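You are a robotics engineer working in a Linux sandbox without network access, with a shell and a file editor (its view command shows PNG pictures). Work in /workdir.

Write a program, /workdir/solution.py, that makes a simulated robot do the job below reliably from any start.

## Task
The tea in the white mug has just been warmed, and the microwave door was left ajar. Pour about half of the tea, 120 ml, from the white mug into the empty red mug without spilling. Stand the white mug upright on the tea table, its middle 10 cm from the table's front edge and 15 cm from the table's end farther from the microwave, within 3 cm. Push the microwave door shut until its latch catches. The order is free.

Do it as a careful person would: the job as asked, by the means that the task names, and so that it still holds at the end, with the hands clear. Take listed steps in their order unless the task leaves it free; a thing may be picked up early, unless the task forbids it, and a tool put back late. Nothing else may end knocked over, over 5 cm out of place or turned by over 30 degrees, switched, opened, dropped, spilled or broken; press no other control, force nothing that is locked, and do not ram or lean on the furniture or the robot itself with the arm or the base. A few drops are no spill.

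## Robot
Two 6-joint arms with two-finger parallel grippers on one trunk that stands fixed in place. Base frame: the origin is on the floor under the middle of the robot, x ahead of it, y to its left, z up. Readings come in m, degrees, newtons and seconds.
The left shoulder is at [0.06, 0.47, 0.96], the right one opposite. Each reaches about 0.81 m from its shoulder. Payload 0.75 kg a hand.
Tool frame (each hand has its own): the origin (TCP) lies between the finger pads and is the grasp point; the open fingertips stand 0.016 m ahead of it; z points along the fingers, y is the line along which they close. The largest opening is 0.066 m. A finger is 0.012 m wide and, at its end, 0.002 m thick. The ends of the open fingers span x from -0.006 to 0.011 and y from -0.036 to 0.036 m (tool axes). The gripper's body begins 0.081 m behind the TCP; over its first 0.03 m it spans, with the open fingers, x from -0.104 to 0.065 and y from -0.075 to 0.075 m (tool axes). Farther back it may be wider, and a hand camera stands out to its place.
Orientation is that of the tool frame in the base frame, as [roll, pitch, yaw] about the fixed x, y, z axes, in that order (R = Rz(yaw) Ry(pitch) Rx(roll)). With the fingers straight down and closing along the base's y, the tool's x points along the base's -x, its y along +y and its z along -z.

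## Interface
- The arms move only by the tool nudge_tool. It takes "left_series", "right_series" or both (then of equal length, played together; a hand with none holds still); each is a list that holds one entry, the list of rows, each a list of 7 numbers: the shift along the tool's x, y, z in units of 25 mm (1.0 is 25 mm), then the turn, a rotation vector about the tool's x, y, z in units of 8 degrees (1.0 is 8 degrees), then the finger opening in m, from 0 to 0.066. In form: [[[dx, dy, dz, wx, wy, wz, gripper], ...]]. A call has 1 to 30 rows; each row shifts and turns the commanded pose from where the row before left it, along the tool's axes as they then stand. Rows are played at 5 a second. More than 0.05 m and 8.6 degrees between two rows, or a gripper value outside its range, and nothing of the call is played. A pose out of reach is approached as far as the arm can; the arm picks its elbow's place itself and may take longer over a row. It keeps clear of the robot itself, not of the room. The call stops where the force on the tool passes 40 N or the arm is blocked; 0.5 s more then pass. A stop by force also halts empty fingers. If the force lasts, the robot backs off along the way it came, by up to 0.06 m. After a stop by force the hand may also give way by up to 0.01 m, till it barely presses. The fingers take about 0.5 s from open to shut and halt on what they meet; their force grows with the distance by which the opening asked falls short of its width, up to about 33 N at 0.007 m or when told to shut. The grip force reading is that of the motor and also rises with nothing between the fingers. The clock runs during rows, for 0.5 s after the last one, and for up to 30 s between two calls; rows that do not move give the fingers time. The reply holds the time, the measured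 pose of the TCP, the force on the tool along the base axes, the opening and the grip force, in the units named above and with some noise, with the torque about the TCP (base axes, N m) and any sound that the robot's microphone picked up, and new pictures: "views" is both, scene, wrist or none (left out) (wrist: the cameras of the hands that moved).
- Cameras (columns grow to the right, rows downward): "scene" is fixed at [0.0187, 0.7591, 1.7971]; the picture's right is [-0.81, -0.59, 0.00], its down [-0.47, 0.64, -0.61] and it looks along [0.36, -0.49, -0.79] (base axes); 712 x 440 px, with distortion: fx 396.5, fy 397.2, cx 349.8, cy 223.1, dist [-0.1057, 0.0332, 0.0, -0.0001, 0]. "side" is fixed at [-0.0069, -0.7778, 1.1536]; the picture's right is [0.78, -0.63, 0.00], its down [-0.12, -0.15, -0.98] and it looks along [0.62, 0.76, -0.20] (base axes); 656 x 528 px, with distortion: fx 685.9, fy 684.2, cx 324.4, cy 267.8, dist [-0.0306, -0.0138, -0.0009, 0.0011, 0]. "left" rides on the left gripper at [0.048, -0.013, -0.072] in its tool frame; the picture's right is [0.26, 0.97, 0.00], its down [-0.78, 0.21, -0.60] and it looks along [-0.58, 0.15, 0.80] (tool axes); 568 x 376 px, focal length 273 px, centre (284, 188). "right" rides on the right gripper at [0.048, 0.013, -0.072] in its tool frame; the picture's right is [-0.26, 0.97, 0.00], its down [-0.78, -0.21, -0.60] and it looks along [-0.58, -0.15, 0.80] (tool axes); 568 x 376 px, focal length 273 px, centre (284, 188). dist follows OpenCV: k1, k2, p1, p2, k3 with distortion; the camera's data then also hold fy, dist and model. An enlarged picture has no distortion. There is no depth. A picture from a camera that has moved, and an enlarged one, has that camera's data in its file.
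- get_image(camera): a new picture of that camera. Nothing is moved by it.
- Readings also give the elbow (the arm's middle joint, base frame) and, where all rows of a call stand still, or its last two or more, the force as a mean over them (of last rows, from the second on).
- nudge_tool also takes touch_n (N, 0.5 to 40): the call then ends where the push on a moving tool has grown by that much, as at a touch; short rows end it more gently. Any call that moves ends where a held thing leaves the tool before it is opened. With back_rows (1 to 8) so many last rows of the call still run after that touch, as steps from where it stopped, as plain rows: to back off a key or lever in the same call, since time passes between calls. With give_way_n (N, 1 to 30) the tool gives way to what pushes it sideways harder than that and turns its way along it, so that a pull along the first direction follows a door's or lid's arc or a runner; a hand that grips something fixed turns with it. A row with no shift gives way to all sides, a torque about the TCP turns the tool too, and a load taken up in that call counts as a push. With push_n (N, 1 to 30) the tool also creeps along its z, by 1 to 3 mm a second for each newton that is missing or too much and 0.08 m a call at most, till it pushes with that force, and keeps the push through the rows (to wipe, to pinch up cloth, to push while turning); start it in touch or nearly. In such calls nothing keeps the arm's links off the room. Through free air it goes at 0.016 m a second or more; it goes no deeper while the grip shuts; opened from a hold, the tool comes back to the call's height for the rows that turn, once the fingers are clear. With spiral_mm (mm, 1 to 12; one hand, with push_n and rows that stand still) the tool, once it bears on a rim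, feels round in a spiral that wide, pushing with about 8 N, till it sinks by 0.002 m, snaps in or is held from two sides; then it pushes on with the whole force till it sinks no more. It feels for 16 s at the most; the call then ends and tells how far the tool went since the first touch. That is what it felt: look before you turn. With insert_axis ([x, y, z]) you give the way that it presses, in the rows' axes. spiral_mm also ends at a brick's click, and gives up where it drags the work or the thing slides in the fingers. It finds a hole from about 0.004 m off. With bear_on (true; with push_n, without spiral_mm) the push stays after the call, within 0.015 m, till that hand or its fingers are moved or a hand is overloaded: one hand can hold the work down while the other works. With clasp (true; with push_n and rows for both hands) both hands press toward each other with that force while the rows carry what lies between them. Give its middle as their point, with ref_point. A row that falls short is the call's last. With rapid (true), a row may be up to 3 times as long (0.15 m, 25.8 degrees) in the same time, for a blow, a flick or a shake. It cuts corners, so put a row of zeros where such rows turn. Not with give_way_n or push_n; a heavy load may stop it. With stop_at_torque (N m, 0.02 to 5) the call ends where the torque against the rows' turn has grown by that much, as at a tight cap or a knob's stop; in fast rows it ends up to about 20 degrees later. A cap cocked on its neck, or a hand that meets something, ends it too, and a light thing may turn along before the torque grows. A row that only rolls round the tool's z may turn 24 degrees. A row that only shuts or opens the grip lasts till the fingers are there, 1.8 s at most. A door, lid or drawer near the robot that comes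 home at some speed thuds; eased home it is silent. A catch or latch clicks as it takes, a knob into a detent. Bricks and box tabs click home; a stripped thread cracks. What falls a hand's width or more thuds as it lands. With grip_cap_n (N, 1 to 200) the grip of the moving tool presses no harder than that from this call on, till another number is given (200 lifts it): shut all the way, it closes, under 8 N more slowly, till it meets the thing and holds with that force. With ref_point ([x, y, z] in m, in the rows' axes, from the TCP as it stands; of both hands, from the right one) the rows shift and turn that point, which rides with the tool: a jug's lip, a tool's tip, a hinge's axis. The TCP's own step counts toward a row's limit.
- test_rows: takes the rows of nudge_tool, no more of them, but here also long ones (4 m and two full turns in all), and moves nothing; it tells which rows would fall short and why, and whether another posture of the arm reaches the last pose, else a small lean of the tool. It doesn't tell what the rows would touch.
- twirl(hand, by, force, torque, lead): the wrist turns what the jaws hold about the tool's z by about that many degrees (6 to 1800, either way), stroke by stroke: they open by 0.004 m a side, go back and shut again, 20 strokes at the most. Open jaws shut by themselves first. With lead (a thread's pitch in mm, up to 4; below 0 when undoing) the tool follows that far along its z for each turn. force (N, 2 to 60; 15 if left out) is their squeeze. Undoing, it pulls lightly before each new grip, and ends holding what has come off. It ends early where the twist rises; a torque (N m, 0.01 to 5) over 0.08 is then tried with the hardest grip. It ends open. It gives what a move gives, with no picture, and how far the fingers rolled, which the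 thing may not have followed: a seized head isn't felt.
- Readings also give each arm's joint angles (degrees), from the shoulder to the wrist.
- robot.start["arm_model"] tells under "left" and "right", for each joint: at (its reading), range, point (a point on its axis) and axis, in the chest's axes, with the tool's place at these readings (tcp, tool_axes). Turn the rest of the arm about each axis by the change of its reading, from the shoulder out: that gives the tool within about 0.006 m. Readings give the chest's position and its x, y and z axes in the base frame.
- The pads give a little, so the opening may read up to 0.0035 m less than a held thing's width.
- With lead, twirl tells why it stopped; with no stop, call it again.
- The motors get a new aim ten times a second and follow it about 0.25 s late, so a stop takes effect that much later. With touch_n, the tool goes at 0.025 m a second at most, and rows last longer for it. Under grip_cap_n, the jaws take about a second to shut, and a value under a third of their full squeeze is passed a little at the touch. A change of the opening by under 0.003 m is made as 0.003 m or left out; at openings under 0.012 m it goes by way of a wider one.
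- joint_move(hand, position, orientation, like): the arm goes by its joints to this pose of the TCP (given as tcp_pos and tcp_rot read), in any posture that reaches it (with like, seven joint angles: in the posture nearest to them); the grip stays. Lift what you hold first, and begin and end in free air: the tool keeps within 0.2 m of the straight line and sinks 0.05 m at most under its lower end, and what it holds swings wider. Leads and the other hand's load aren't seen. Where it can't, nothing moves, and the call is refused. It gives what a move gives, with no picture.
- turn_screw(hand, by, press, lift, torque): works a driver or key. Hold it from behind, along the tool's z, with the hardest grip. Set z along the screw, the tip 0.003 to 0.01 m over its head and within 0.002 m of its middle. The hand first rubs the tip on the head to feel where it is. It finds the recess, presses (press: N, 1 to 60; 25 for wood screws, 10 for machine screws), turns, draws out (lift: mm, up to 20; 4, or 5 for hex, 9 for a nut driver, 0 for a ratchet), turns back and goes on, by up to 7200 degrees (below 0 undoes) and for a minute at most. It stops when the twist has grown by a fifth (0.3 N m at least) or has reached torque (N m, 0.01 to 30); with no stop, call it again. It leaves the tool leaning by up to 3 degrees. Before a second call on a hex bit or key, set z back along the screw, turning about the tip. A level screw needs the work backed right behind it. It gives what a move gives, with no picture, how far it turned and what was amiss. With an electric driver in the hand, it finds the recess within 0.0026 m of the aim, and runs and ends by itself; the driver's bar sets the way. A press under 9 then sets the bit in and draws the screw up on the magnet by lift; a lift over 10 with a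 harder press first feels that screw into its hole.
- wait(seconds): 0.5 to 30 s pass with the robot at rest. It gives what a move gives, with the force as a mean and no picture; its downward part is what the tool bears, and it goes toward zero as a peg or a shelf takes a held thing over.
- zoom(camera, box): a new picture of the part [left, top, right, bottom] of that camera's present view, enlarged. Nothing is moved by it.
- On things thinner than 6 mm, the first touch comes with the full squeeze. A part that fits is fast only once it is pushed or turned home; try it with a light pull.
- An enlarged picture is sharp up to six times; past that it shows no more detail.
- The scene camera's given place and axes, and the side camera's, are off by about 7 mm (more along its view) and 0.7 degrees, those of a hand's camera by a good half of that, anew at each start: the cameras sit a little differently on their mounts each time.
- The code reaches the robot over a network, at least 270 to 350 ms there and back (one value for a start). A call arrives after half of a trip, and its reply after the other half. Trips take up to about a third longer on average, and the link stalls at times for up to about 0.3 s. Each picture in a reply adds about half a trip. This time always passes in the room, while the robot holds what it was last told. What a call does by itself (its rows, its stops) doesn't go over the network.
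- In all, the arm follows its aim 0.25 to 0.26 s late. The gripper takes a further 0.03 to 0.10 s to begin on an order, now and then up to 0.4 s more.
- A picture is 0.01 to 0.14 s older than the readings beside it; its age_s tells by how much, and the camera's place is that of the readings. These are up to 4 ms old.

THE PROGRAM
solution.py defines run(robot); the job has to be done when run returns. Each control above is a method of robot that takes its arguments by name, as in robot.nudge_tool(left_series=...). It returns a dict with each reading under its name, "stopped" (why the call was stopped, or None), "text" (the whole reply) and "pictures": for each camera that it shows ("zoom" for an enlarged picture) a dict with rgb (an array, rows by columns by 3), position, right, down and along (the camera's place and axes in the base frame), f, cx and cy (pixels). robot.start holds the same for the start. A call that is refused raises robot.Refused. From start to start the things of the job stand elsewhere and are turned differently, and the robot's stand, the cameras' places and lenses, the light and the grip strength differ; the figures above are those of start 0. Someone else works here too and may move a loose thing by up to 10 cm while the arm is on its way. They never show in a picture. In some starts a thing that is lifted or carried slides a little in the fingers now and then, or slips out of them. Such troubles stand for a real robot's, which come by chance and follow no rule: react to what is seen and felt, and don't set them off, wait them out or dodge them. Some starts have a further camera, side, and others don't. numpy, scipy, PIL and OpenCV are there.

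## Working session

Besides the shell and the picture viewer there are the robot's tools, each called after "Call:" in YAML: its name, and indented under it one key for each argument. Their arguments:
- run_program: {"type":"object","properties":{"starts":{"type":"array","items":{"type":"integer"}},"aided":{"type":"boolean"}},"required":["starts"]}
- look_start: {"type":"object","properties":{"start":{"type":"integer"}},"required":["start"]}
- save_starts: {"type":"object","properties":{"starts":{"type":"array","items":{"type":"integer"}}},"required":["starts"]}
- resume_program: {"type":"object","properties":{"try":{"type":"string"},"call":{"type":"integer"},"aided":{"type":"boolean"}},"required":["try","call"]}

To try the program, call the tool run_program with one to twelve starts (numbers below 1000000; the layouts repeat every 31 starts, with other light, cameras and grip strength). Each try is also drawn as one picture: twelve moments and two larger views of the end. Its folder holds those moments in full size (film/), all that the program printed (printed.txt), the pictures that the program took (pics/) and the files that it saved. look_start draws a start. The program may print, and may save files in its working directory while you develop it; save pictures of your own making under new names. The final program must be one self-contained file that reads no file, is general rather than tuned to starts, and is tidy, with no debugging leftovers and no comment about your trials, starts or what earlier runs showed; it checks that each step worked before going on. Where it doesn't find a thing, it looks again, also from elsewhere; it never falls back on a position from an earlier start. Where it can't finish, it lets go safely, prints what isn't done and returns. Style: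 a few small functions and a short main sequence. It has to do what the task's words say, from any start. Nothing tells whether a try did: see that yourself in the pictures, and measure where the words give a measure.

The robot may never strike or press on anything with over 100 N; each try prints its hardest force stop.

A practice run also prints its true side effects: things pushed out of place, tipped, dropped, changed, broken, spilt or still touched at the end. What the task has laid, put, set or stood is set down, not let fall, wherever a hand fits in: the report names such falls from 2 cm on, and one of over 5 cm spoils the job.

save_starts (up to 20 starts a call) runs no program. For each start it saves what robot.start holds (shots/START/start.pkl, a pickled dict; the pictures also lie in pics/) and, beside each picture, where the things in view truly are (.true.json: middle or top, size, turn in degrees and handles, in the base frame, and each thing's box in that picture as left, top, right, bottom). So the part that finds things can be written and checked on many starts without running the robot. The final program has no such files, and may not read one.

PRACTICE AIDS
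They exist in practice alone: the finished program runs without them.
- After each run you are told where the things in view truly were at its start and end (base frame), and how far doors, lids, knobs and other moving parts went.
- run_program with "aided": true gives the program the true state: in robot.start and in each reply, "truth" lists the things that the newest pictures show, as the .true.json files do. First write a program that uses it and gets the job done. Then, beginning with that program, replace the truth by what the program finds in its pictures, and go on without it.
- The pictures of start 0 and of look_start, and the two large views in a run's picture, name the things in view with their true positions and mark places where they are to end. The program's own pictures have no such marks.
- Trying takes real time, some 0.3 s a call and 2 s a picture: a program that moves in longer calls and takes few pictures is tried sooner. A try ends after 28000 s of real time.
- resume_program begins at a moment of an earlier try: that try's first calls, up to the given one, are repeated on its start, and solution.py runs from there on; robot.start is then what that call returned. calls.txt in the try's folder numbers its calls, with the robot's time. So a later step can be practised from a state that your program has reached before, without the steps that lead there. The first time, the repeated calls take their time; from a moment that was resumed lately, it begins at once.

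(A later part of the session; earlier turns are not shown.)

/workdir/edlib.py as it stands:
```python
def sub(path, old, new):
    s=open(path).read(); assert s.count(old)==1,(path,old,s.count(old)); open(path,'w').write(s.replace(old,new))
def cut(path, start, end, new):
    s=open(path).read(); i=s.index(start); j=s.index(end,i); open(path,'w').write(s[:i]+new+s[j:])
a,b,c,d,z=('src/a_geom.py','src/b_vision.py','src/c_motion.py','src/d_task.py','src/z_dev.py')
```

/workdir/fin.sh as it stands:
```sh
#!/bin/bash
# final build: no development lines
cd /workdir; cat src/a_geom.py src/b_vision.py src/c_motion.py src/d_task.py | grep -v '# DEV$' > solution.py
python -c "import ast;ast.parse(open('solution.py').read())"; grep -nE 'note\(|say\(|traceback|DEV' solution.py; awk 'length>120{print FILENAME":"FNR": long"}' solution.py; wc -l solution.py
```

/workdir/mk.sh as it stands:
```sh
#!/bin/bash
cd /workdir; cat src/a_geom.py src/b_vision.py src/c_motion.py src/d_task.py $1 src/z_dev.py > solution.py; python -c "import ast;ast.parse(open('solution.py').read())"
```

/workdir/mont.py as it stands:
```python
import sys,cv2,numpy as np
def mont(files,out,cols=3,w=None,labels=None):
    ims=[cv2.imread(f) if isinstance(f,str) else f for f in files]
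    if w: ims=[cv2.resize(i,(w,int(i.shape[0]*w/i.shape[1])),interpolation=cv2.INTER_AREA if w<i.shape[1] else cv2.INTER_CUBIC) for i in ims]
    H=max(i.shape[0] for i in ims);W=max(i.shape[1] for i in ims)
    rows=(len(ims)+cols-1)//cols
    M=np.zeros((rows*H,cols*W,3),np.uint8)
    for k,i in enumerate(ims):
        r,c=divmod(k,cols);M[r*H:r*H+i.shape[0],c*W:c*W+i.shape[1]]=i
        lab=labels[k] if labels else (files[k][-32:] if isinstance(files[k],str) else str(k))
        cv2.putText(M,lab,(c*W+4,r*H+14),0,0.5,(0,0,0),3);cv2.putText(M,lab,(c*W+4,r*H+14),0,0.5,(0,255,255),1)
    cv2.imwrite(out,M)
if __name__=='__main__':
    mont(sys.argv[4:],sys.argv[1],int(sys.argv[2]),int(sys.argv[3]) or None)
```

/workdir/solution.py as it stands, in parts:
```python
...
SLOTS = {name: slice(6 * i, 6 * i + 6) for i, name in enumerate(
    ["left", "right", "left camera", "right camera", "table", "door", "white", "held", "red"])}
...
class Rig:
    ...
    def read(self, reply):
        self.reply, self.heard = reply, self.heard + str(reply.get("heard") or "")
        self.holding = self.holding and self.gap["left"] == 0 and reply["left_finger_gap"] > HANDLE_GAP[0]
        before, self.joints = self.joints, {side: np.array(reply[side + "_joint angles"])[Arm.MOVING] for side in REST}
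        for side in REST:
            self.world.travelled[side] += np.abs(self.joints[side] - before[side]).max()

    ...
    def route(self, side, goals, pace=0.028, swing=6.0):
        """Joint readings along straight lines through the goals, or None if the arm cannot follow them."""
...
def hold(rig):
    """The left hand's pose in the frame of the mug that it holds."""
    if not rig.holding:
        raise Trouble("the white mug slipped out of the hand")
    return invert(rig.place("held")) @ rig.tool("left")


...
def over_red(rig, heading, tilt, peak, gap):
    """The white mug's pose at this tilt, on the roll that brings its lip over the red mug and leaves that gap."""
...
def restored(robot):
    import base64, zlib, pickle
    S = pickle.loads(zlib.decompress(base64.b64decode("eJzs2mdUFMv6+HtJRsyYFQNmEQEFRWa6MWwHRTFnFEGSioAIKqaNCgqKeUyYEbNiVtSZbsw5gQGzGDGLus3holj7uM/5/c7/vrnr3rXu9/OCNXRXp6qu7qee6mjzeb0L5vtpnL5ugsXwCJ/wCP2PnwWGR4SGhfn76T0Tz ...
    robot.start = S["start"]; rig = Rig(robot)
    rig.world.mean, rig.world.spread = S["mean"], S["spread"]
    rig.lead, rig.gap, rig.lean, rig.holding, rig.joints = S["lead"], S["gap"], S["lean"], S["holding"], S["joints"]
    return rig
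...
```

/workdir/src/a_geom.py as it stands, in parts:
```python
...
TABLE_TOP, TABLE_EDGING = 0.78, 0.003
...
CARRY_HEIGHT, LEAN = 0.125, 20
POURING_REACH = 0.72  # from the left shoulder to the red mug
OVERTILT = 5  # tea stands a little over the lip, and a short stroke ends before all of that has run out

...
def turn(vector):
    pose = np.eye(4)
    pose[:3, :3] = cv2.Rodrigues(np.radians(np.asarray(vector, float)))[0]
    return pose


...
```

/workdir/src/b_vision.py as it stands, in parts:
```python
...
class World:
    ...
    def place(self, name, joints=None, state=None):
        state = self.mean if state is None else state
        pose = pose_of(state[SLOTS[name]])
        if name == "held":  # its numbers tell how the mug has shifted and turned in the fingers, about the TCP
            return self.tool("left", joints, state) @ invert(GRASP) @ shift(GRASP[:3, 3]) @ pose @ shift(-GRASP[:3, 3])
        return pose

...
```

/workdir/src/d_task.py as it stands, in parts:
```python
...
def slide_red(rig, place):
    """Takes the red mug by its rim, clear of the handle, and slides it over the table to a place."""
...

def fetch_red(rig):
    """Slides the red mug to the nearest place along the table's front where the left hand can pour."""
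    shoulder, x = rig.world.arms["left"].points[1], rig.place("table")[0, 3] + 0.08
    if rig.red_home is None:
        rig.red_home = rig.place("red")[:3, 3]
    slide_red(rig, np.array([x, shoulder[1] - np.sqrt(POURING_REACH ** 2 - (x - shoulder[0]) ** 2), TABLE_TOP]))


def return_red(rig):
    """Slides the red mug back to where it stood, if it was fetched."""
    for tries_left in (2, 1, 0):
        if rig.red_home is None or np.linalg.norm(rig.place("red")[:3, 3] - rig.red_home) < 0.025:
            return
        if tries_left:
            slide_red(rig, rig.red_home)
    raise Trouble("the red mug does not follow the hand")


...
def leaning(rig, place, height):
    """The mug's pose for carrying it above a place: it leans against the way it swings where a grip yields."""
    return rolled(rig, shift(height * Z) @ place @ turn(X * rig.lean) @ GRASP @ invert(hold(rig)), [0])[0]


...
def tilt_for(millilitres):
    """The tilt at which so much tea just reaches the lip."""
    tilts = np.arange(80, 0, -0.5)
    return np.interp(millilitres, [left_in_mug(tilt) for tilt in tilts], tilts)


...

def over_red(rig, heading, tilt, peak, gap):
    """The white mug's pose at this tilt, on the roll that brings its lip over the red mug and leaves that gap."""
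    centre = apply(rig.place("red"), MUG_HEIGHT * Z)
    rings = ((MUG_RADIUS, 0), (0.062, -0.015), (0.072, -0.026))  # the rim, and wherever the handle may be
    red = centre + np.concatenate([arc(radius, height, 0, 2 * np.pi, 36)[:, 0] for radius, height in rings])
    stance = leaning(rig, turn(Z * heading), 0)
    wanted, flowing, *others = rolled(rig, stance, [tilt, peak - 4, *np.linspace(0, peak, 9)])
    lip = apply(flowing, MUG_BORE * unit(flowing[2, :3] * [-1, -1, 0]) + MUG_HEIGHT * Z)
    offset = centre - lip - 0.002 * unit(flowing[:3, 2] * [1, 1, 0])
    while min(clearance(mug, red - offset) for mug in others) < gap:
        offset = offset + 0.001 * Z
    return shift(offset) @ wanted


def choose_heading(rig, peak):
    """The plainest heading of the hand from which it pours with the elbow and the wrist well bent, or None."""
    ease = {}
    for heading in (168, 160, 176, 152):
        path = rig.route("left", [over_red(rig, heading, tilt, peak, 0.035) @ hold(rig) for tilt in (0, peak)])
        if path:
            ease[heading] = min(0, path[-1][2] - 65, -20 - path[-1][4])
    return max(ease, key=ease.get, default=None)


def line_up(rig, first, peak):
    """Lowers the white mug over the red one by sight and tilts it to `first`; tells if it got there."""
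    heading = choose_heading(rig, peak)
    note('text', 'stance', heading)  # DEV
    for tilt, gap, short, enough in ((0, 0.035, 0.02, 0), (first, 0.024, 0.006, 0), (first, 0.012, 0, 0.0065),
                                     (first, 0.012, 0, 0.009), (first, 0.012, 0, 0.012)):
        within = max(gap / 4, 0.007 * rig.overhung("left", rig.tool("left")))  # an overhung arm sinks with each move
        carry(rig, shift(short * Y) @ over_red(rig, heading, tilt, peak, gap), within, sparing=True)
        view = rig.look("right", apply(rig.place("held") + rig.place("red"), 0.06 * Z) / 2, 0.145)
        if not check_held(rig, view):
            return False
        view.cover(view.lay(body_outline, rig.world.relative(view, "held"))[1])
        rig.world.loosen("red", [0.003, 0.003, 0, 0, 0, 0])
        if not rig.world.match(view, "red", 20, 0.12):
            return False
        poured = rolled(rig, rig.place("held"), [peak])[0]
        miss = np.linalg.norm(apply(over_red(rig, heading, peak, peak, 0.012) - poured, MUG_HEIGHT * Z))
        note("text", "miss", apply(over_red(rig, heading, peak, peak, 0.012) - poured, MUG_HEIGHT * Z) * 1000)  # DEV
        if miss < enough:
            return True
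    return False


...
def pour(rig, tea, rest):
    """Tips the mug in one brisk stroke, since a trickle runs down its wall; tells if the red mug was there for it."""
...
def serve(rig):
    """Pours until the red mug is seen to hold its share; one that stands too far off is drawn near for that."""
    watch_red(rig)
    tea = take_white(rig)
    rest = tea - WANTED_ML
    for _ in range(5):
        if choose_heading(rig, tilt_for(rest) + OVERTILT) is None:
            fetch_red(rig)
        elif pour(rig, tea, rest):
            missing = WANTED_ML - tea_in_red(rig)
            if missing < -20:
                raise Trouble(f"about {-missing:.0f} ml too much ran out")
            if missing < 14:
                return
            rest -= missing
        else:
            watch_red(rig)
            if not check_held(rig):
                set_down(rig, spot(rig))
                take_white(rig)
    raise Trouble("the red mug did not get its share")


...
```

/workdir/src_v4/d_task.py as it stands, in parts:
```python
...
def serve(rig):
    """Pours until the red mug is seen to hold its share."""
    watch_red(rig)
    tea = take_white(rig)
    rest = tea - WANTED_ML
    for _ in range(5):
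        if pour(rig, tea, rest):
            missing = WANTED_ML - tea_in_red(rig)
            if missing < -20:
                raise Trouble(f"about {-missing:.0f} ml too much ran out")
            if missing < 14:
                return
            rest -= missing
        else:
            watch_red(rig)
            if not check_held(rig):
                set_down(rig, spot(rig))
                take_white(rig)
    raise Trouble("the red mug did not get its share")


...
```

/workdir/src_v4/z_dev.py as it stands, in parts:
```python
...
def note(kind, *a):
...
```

```bash
cd /workdir && awk '/slide/{p=1} p' runs/041*/notes.txt | grep -vE 'down|mv l|table|held' | cut -c1-150 | sed 's/  */ /g' | head -60
```

```text
[5] slide -135.5 [-0.0115 0.0354 0.0918] [ 0.5786 -0.1365 0.78 ] [ 0.5264 -0.0785 0.78 ]
[6] mv r t 134 [ 0.33 -0.27 1.1 ] err [-0.4 -0.6 1.4] [-0.1 -0.7 0.2] q [ -0. -13. 129. 82. 85. 46.] F [14.9, -2.6, -0.6] 0.0659 
[9] mv r t 141.2 [ 0.482 -0.129 0.979] err [ 4.8 -2.1 9.9] [ 0. -1.1 -0.2] q [ 44. 15. 94. -29. 40. -135.] F [-11.8, -10.4, -1.1] 0.0659 
[10] match 4 red 1.00 0.69 [ 0.5771 -0.1356 0.78 0. 0. 0.5494] 
[12] mv r t 146.6 [ 0.529 -0.112 0.918] err [6.2 0.1 2.8] [ 0.2 -0.6 -0.2] q [ 41. 28. 86. -31. 33. -134.] F [-13.0, -11.1, 1.2] 0.04 
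[13] mv r t 147.8 [ 0.529 -0.112 0.918] err [3.2 2.3 1.8] [ 0.4 -0.1 -0.3] q [ 42. 28. 86. -30. 34. -134.] F [9.8, 9.3, -0.4] 0.04 
[14] mv r t 148.8 [ 0.529 -0.112 0.918] err [ 0.3 0.2 -4.5] [-0.2 0.2 0.2] q [ 42. 28. 87. -30. 33. -135.] F [16.5, 14.0, -3.0] 0.04 
[15] mv r t 150 [ 0.529 -0.112 0.918] err [ 0. -0.5 -0.3] [-0.1 0. 0.1] q [ 42. 28. 87. -30. 33. -135.] F [13.3, 10.6, -5.3] 0.04 
[16] mv r t 151.4 [ 0.547 -0.106 0.895] err [ 1.1 -2.4 2.1] [-0. -0.3 -0. ] q [ 40. 32. 83. -31. 32. -135.] F [-13.8, -10.6, 1.7] 0.04 
[17] mv r t 153.1 [ 0.566 -0.1 0.872] err [ 0.8 -1.7 0.6] [-0. -0. -0.2] q [ 40. 38. 78. -30. 31. -136.] F [-14.4, -11.7, 3.2] 0.04 
[18] gap 0.0057 21
[19] mv r t 159.2 [ 0.517 -0.043 0.875] err [ 1.7 -0.6 -2.1] [-0.2 -0. -0.3] q [ 48. 39. 76. -36. 37. -125.] F [-10.9, -15.5, 0.9] 0.0057 
[21] mv r t 164.6 [ 0.482 -0.055 0.919] err [-0.8 2.5 -4.3] [ 0.2 0.3 -0.2] q [ 51. 30. 84. -36. 39. -123.] F [15.2, 15.3, -3.8] 0.0258 
[23] mv r t 170 [ 0.433 -0.071 1.05 ] err [-2.9 0.7 -0.3] [0.2 0.8 0.2] q [ 54. 15. 81. -28. 56. -132.] F [-0.1, -1.3, -9.0] 0.0657 
[24] mv r t 172.7 [ 0.33 -0.27 1.1 ] err [-0.3 -1.5 6.2] [ 0.5 -0.5 0.1] q [ 46. -28. 118. -22. 58. -145.] F [7.5, 9.7, 4.9] 0.0657 
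[27] mv r t 179.4 [ 0.465 -0.173 1.068] err [-0.3 -3.4 1.4] [ 0. -0. -0.4] q [ 20. 2. 118. 108. 46. 38.] F [-12.1, -7.1, -1.2] 0.0657 
[28] wall red [52. 53. 55. 55. 55. 51. 48.]
[28] match 6 red 1.00 0.78 [ 0.5382 -0.0743 0.78 0. 0. 0.6325] 
[29] mv r t 182.6 [ 0.494 -0.217 1.124] err [ 2.2 1.6 -4. ] [ 0.2 0.3 -0.5] q [ 7. 16. 89. 83. 80. 60.] F [-16.5, -0.1, -3.6] 0.0657 
[30] match 8 red 1.00 0.72 [ 0.5379 -0.0745 0.78 0. 0. 0.6325] 
[30] slid [ 0.0115 0.004 -0. ]
[30] stance 176
[33] match 10 red 0.83 0.73 [ 0.5377 -0.0767 0.78 0. 0. 0.6325] 
[33] miss [ -2.6798 -32.2928 -24.0113]
[35] match 12 red 0.18 0.69 [ 0.5372 -0.0765 0.78 0. 0. 0.6325] 
[35] miss [ -2.7965 -1.8157 -12.2231]
[37] match 14 red 0.01 1.00 [ 0.5365 -0.076 0.78 0. 0. 0.6325] 
[39] stairs [ 52. 49. 64. -104. -97. 15.] [ 6. 25. 118. -80. -75. -16.] True
[43] mv r t 224.6 [ 0.464 -0.173 1.068] err [-2.4 2.6 1.6] [0.2 0.1 0.4] q [ 20. 3. 118. 109. 46. 38.] F [16.0, 5.1, -2.6] 0.0657 
[44] wall red [54. 56. 59. 58. 55. 50. 45.]
[44] match 16 red 1.00 0.79 [ 0.5379 -0.0742 0.78 0. 0. 0.7002] 
[45] mv r t 227.6 [ 0.494 -0.217 1.124] err [-2.8 -0.3 -1.1] [-0.1 0.5 -0.1] q [ 6. 15. 90. 83. 81. 60.] F [-16.4, -0.7, -3.1] 0.0657 
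[46] match 18 red 1.00 0.74 [ 0.5375 -0.0738 0.78 0. 0. 0.7002] 
[47] stance 176
[51] match 21 red 0.77 0.73 [ 0.5372 -0.075 0.78 0. 0. 0.7002] 
[51] miss [ -4.7354 -23.0766 -30.3076]
[53] match 23 red 0.13 0.71 [ 0.5358 -0.0748 0.78 0. 0. 0.7002] 
[53] miss [-4.8376 -3.3939 -7.2784]
[55] match 25 red 0.00 0.00 [ 0.5358 -0.0748 0.78 0. 0. 0.7002] 
[57] stairs [ 52. 50. 64. -104. -97. 13.] [ 7. 25. 118. -80. -75. -16.] True
[61] mv r t 271.1 [ 0.463 -0.173 1.068] err [-0.8 3.1 4.7] [ 0.1 -0.6 0.4] q [ 20. 3. 118. 109. 46. 38.] F [16.2, 4.9, -2.2] 0.0657 
[62] wall red [53. 53. 55. 55. 55. 52. 48.]
[62] match 27 red 1.00 0.80 [ 0.5372 -0.0729 0.78 0. 0. 0.7917] 
[63] mv r t 274.3 [ 0.493 -0.215 1.124] err [-3.1 1.2 -2.2] [-0. 0.5 -0.4] q [ 7. 15. 90. 83. 80. 59.] F [-16.6, -0.6, -3.5] 0.0657 
[64] match 29 red 1.00 0.71 [ 0.5368 -0.0726 0.78 0. 0. 0.7917] 
[65] stance 176
[69] match 32 red 0.77 0.73 [ 0.5365 -0.0735 0.78 0. 0. 0.7917] 
[69] miss [ -2.4229 -25.0603 -26.2875]
[71] match 34 red 0.15 0.74 [ 0.536 -0.0732 0.78 0. 0. 0.7917] 
[71] miss [ -3.4609 -2.921 -10.5659]
[73] match 36 red 0.00 0.00 [ 0.536 -0.0732 0.78 0. 0. 0.7917] 
[75] stairs [ 51. 49. 64. -104. -98. 12.] [ 7. 25. 118. -79. -76. -17.] True
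[79] mv r t 317.3 [ 0.463 -0.173 1.068] err [-1. 1.2 4.1] [ 0.3 -0.7 0.2] q [ 20. 3. 118. 109. 46. 37.] F [16.9, 3.8, -4.0] 0.0657 
[80] wall red [54. 56. 58. 58. 57. 53. 47.]
[80] match 38 red 1.00 0.82 [ 0.5369 -0.0722 0.78 0. 0. 0.8567] 
[81] mv r t 320.4 [ 0.493 -0.215 1.124] err [-2.2 -0.9 0.6] [ 0.2 -0.2 -0.4] q [ 6. 15. 90. 83. 81. 59.] F [-16.0, -0.7, -4.0] 0.0657 
[82] match 40 red 1.00 0.71 [ 0.5363 -0.0722 0.78 0. 0. 0.8567] 
[83] stance 176
[87] match 43 red 0.73 0.74 [ 0.5351 -0.074 0.78 0. 0. 0.8567] 
[87] miss [ -6.6795 -19.3935 -19.1513]
```

```bash
cd /workdir && python mont.py v/m.jpg 3 520 runs/041_start82/ov0{10,12,14}.jpg; for f in runs/03[3-8]*; do echo -n "$(grep -E 'match [0-9]+ red' $f/notes.txt | awk '{print $5}' | sort | head -1)@$(grep -E 'match [0-9]+ red' $f/notes.txt | head -1 | sed 's/.*\[ *//' | awk '{printf "%.2f,%.2f",$1,$2}') "; done | tr ' ' '\n' | sort | head -14 | tr '\n' ' '
```

```text
0.29@0.57,0.04 0.29@0.58,0.15 0.30@0.51,0.04 0.30@0.52,0.11 0.31@0.49,0.02 0.31@0.51,0.07 0.33@0.56,-0.00 0.34@0.49,-0.04 0.34@0.51,0.13 0.34@0.53,-0.10 0.34@0.54,-0.02 0.34@0.58,0.11 0.35@0.54,0.08 0.36@0.51,-0.11 
```

View /workdir/v/m.jpg

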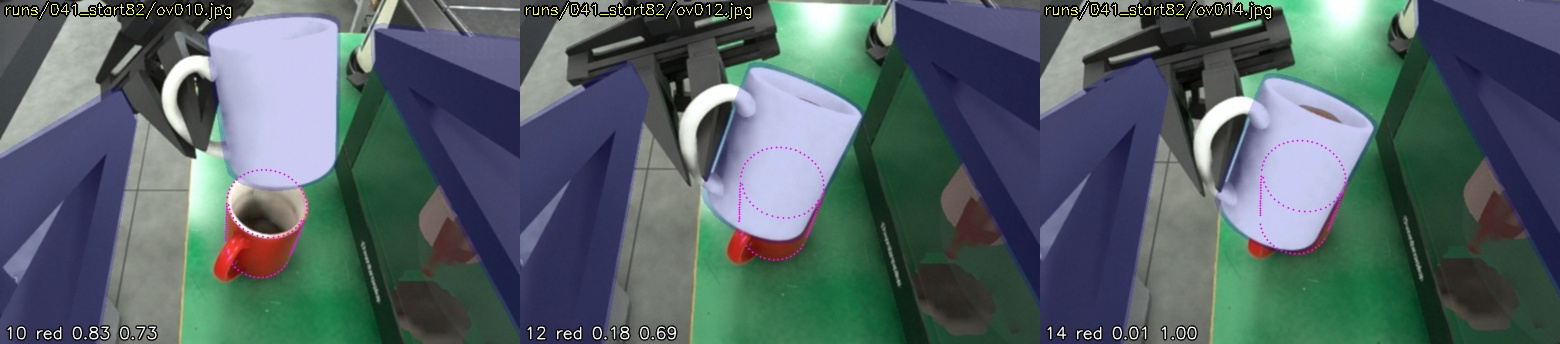

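```bash
cd /workdir && cat > t26.py <<'E'
import numpy as np, types
g={'note':lambda *a:None,'say':print}; exec(open('solution.py').read().split('# ---------------- development')[0],g); globals().update(g)
rig=restored(types.SimpleNamespace())
for yaw in (0,25):
  rig.world.mean[SLOTS['held']][5]=yaw
  for x in (0.49,0.54,0.59,0.64):
    row=[]
    for y in (-0.1,-0.05,0.05,0.15,0.25,0.32):
        rig.world.mean[SLOTS['red']][:2]=x,y; r=[]
        for h in (168,160):
            p=rig.route('left',[over_red(rig,h,t,71,0.035)@hold(rig) for t in (0,71)]); r.append('--' if p is None else f'{p[-1][2]:.0f},{p[-1][4]:.0f}')
        row.append(f'{y}:'+'/'.join(r))
    print(x,*row)
E
python t26.py
```

```text
0.49 -0.1:75,-40/73,-50 -0.05:88,-45/86,-54 0.05:108,-56/105,-64 0.15:121,-67/117,-75 0.25:128,-78/123,-86 0.32:129,-87/123,-94
0.54 -0.1:62,-42/58,-52 -0.05:76,-47/73,-57 0.05:97,-57/93,-66 0.15:110,-68/105,-76 0.25:116,-79/111,-87 0.32:117,-87/111,-94
0.59 -0.1:--/-- -0.05:61,-49/56,-59 0.05:84,-59/79,-68 0.15:97,-69/92,-78 0.25:104,-79/98,-88 0.32:105,-87/98,-95
0.64 -0.1:--/-- -0.05:--/-- 0.05:68,-60/61,-70 0.15:83,-70/76,-79 0.25:90,-80/83,-89 0.32:91,-87/83,-96
0.49 -0.1:64,-38/62,-48 -0.05:79,-43/77,-52 0.05:101,-53/98,-62 0.15:115,-64/112,-72 0.25:124,-76/119,-83 0.32:126,-84/121,-91
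0.54 -0.1:47,-41/-- -0.05:66,-45/63,-55 0.05:89,-55/86,-64 0.15:104,-65/100,-74 0.25:112,-76/107,-84 0.32:114,-84/109,-92
0.59 -0.1:--/-- -0.05:46,-48/-- 0.05:75,-57/71,-66 0.15:91,-67/86,-76 0.25:99,-77/94,-86 0.32:101,-85/95,-93
0.64 -0.1:--/-- -0.05:--/-- 0.05:57,-59/50,-69 0.15:75,-68/69,-77 0.25:84,-78/78,-87 0.32:86,-85/80,-94
```

```bash
cd /workdir && cat > ed.py <<'E'
from edlib import *
cut(d, 'def choose_heading(rig, peak):', 'def line_up(', '')
sub(d, '''    heading = choose_heading(rig, peak)
    note('text', 'stance', heading)  # DEV
''', '')
s=open(d).read().replace('over_red(rig, heading, ', 'over_red(rig, ').replace('leaning(rig, turn(Z * heading), 0)', 'leaning(rig, turn(Z * POURING_HEADING), 0)'); open(d,'w').write(s)
cut(d, 'def fetch_red(rig):', 'def return_red(rig):', '''def fetch_red(rig):
    """Slides the red mug nearer along the table's front if it stands too far off for pouring; tells if it did."""
    red, shoulder, x = rig.place("red")[:3, 3], rig.world.arms["left"].points[1], rig.place("table")[0, 3] + 0.08
    if np.hypot(*(red - shoulder)[:2]) < POURING_REACH:
        return False
    if rig.red_home is None:
        rig.red_home = red
    y = shoulder[1] - np.sqrt((POURING_REACH - 0.025) ** 2 - (x - shoulder[0]) ** 2)
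    slide_red(rig, np.array([x, y, TABLE_TOP]))
    return True


''')
sub(d, '''        if choose_heading(rig, tilt_for(rest) + OVERTILT) is None:
            fetch_red(rig)
        elif pour(rig, tea, rest):''', '''        if fetch_red(rig):
            continue
        if pour(rig, tea, rest):''')
sub(d, '''its share; one that stands too far off is drawn near for that."""''', '''its share."""''')
sub(d, '''    for _ in range(5):
        if fetch_red''', '''    for _ in range(6):
        if fetch_red''')
sub(a, 'POURING_REACH = 0.72  # from the left shoulder to the red mug\n', 'POURING_HEADING = 168  # of the white mug\'s handle\nPOURING_REACH = 0.742  # the farthest that the red mug may stand from the left shoulder\n')
E
python ed.py && ./mk.sh xr.py && grep -n "heading" src/d_task.py | cut -c1-100
```

```text
11:    for position, heading in (([0.36, 0.40, 1.08], 0), ([0.46, 0.40, 1.06], -65), ([0.36, 0.50, 1
13:        if rig.travel("left", aim(position, heading, 90)):
23:    for along, heading in ((-0.62, 15), (-0.55, 30), (-0.7, 0)):
25:        if rig.travel("right", rig.watching("right", target, heading, 58, 0.38, row=130)):
89:            poses = [rig.watching("right", target, heading, 55, 0.36, 160, 230) for heading in (8
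107:    note("text", "slide", heading_of(handle), rim, rig.place("red")[:3, 3], place)  # DEV
```

Call:
resume_program:
  try: "037_start82"
  call: 66

```text
start 82: the program ran to its end; ended at 315 s after 90 calls; force stops 0; side effects: none; picture: runs/042_start82/film.png
truly, at the start (base frame, m): mug middle [0.526, 0.019, 0.827], turned 180.0 degrees; mug middle [0.511, -0.107, 0.827], turned -139.0 degrees; microwave door middle [0.602, -0.129, 0.916], turned to 20.0 degrees (shut 0.0, open 100.0); teaspoon middle [0.51, -0.273, 0.787], turned -90.0 degrees; microwave power dial middle [0.63, -0.353, 0.967], turned to 180.0 degrees (shut 0.0, open 180.0); microwave timer dial middle [0.63, -0.353, 0.874], turned to 0.0 degrees (shut 0.0, open 300.0)
truly, at the end (base frame, m): mug middle [0.541, 0.237, 0.827], turned 174.0 degrees; mug middle [0.569, -0.155, 0.827], turned -130.0 degrees; tea table top [0.56, -0.05, 0.78], turned 90.0 degrees; microwave door middle [0.658, -0.134, 0.916], turned to -0.0 degrees (shut 0.0, open 100.0); microwave power dial middle [0.63, -0.353, 0.967], turned to 180.0 degrees (shut 0.0, open 180.0); microwave timer dial middle [0.63, -0.353, 0.874], turned to 0.0 degrees (shut 0.0, open 300.0); mug middle [0.8, -0.132, 1.087], turned 90.0 degrees; teaspoon middle [0.51, -0.273, 0.787], turned -90.0 degrees; sponge middle [0.611, -0.424, 0.796]; microwave turntable middle [0.793, -0.142, 0.828], turned to 0.0 degrees (shut 0.0, open 90.0); kettle switch middle [0.713, 0.193, 0.818], turned to 0.0 degrees (shut 0.0, open 14.0)
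truly, parts that move: microwave door turns from 0 (shut) to 100 (open) degrees: 20 at the start, -0 to 20 on the way, -0 at the end; microwave power dial turns from 0 (shut) to 180 (open) degrees: 180 at the start, 180 to 180 on the way, 180 at the end; microwave timer dial turns from 0 (shut) to 300 (open) degrees: 0 at the start, 0 to 0 on the way, 0 at the end; kettle switch turns from 0 (shut) to 14 (open) degrees: 0 at the start, 0 to 0 on the way, 0 at the end; kettle lid turns from 0 (shut) to 82 (open) degrees: -0 at the start, -0 to -0 on the way, -0 at the end; microwave turntable turns from 0 (shut) to 90 (open) degrees: 0 at the start, 0 to 0 on the way, 0 at the end
```

```bash
cd /workdir && awk '/slide/{p=1} p' runs/042*/notes.txt | grep -E 'slid|gap|red|RED|miss|placed|stopped|Trouble' | grep -v wall | cut -c1-110 | sed 's/  */ /g' | head -40
```

```text
[5] slide -135.4 [-0.0115 0.0354 0.0918] [ 0.5784 -0.1373 0.78 ] [ 0.5265 -0.0744 0.78 ]
[10] match 4 red 0.97 0.71 [ 0.577 -0.1365 0.78 0. 0. 0.5519] 
[19] gap 0.0057 20.8
[29] match 6 red 1.00 0.78 [ 0.5327 -0.0747 0.78 0. 0. 0.6218] 
[31] match 8 red 1.00 0.73 [ 0.5324 -0.0745 0.78 0. 0. 0.6218] 
[31] slid [ 0.0058 -0.0001 -0. ]
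[34] match 10 red 0.83 0.77 [ 0.5325 -0.0754 0.78 0. 0. 0.6218] 
[34] miss [ -2.3242 -32.3584 -26.0855]
[36] match 12 red 0.40 0.79 [ 0.532 -0.0752 0.78 0. 0. 0.6218] 
[36] miss [ -2.8246 -3.9775 -12.484 ]
[38] match 14 red 0.29 0.95 [ 0.5324 -0.0752 0.78 0. 0. 0.6218] 
[38] miss [ 1.4058 1.5376 -0.0651]
[45] match 15 red 1.00 0.81 [ 0.532 -0.0756 0.78 0. 0. 0.6218] 
[45] level 16 red 36.25 step 15.38
[45] RED 115.1
[67] placed [ 0.0009 -0.0137 0. ]
[68] slide -133.4 [-0.0115 0.0354 0.0918] [ 0.5308 -0.0739 0.78 ] [ 0.5784 -0.1373 0.78 ]
[73] match 20 red 0.88 0.76 [ 0.5268 -0.0701 0.78 0. 0. 0.6218] 
[78] gap 0.0069 20.9
[88] match 22 red 1.00 0.77 [ 0.5831 -0.13 0.78 0. 0. 0.9013] 
[90] match 24 red 1.00 0.69 [ 0.5832 -0.1305 0.78 0. 0. 0.9013] 
[90] slid [ 0.0048 0.0068 -0. ]
```

View /workdir/runs/042_start82/film.png

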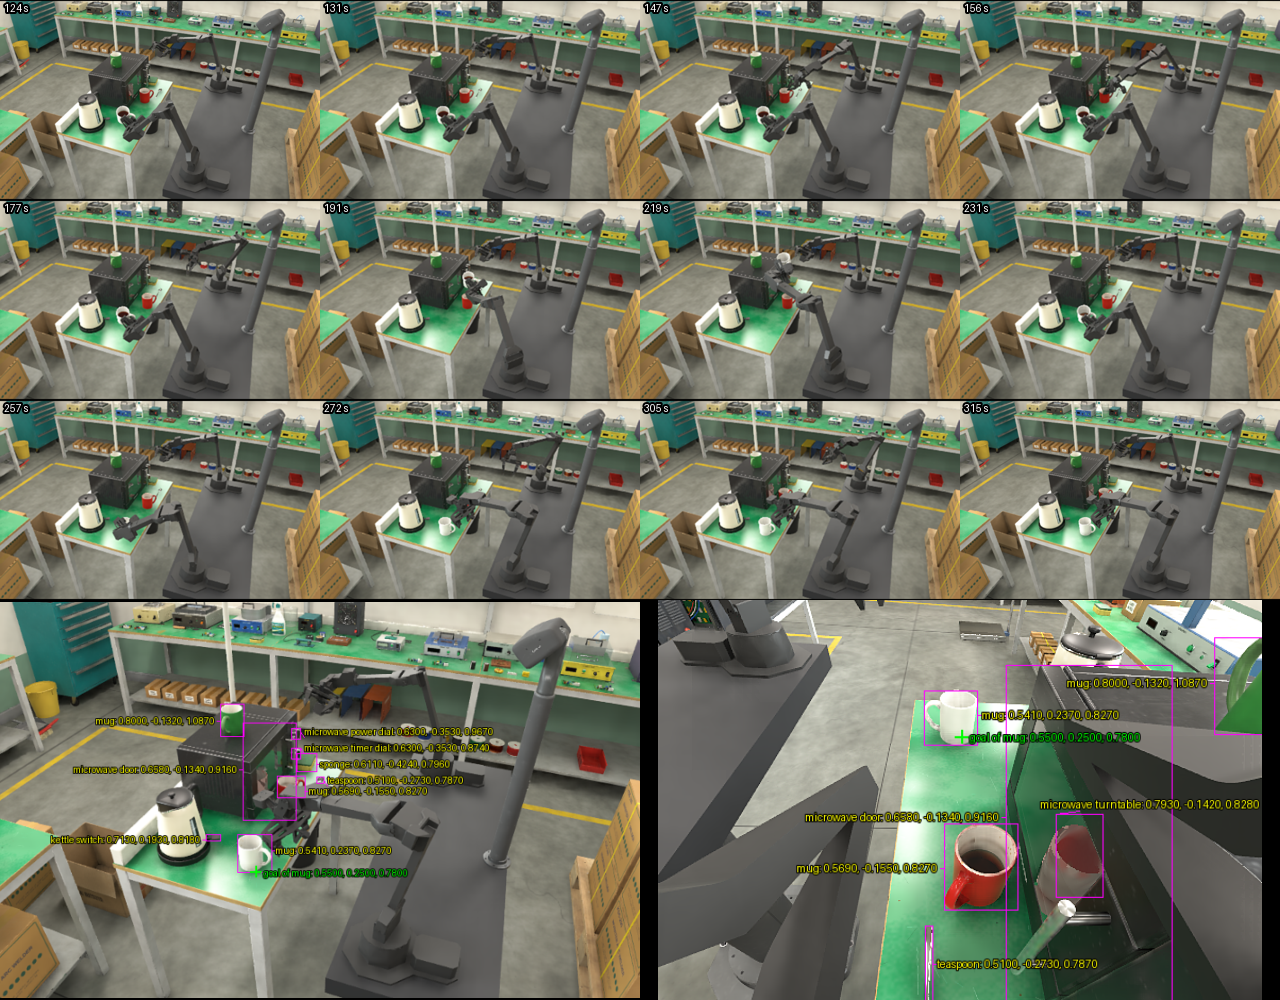

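```bash
cd /workdir && ./fin.sh && ./mk.sh && cp -r src src_v5
```

```text
1091 solution.py
```

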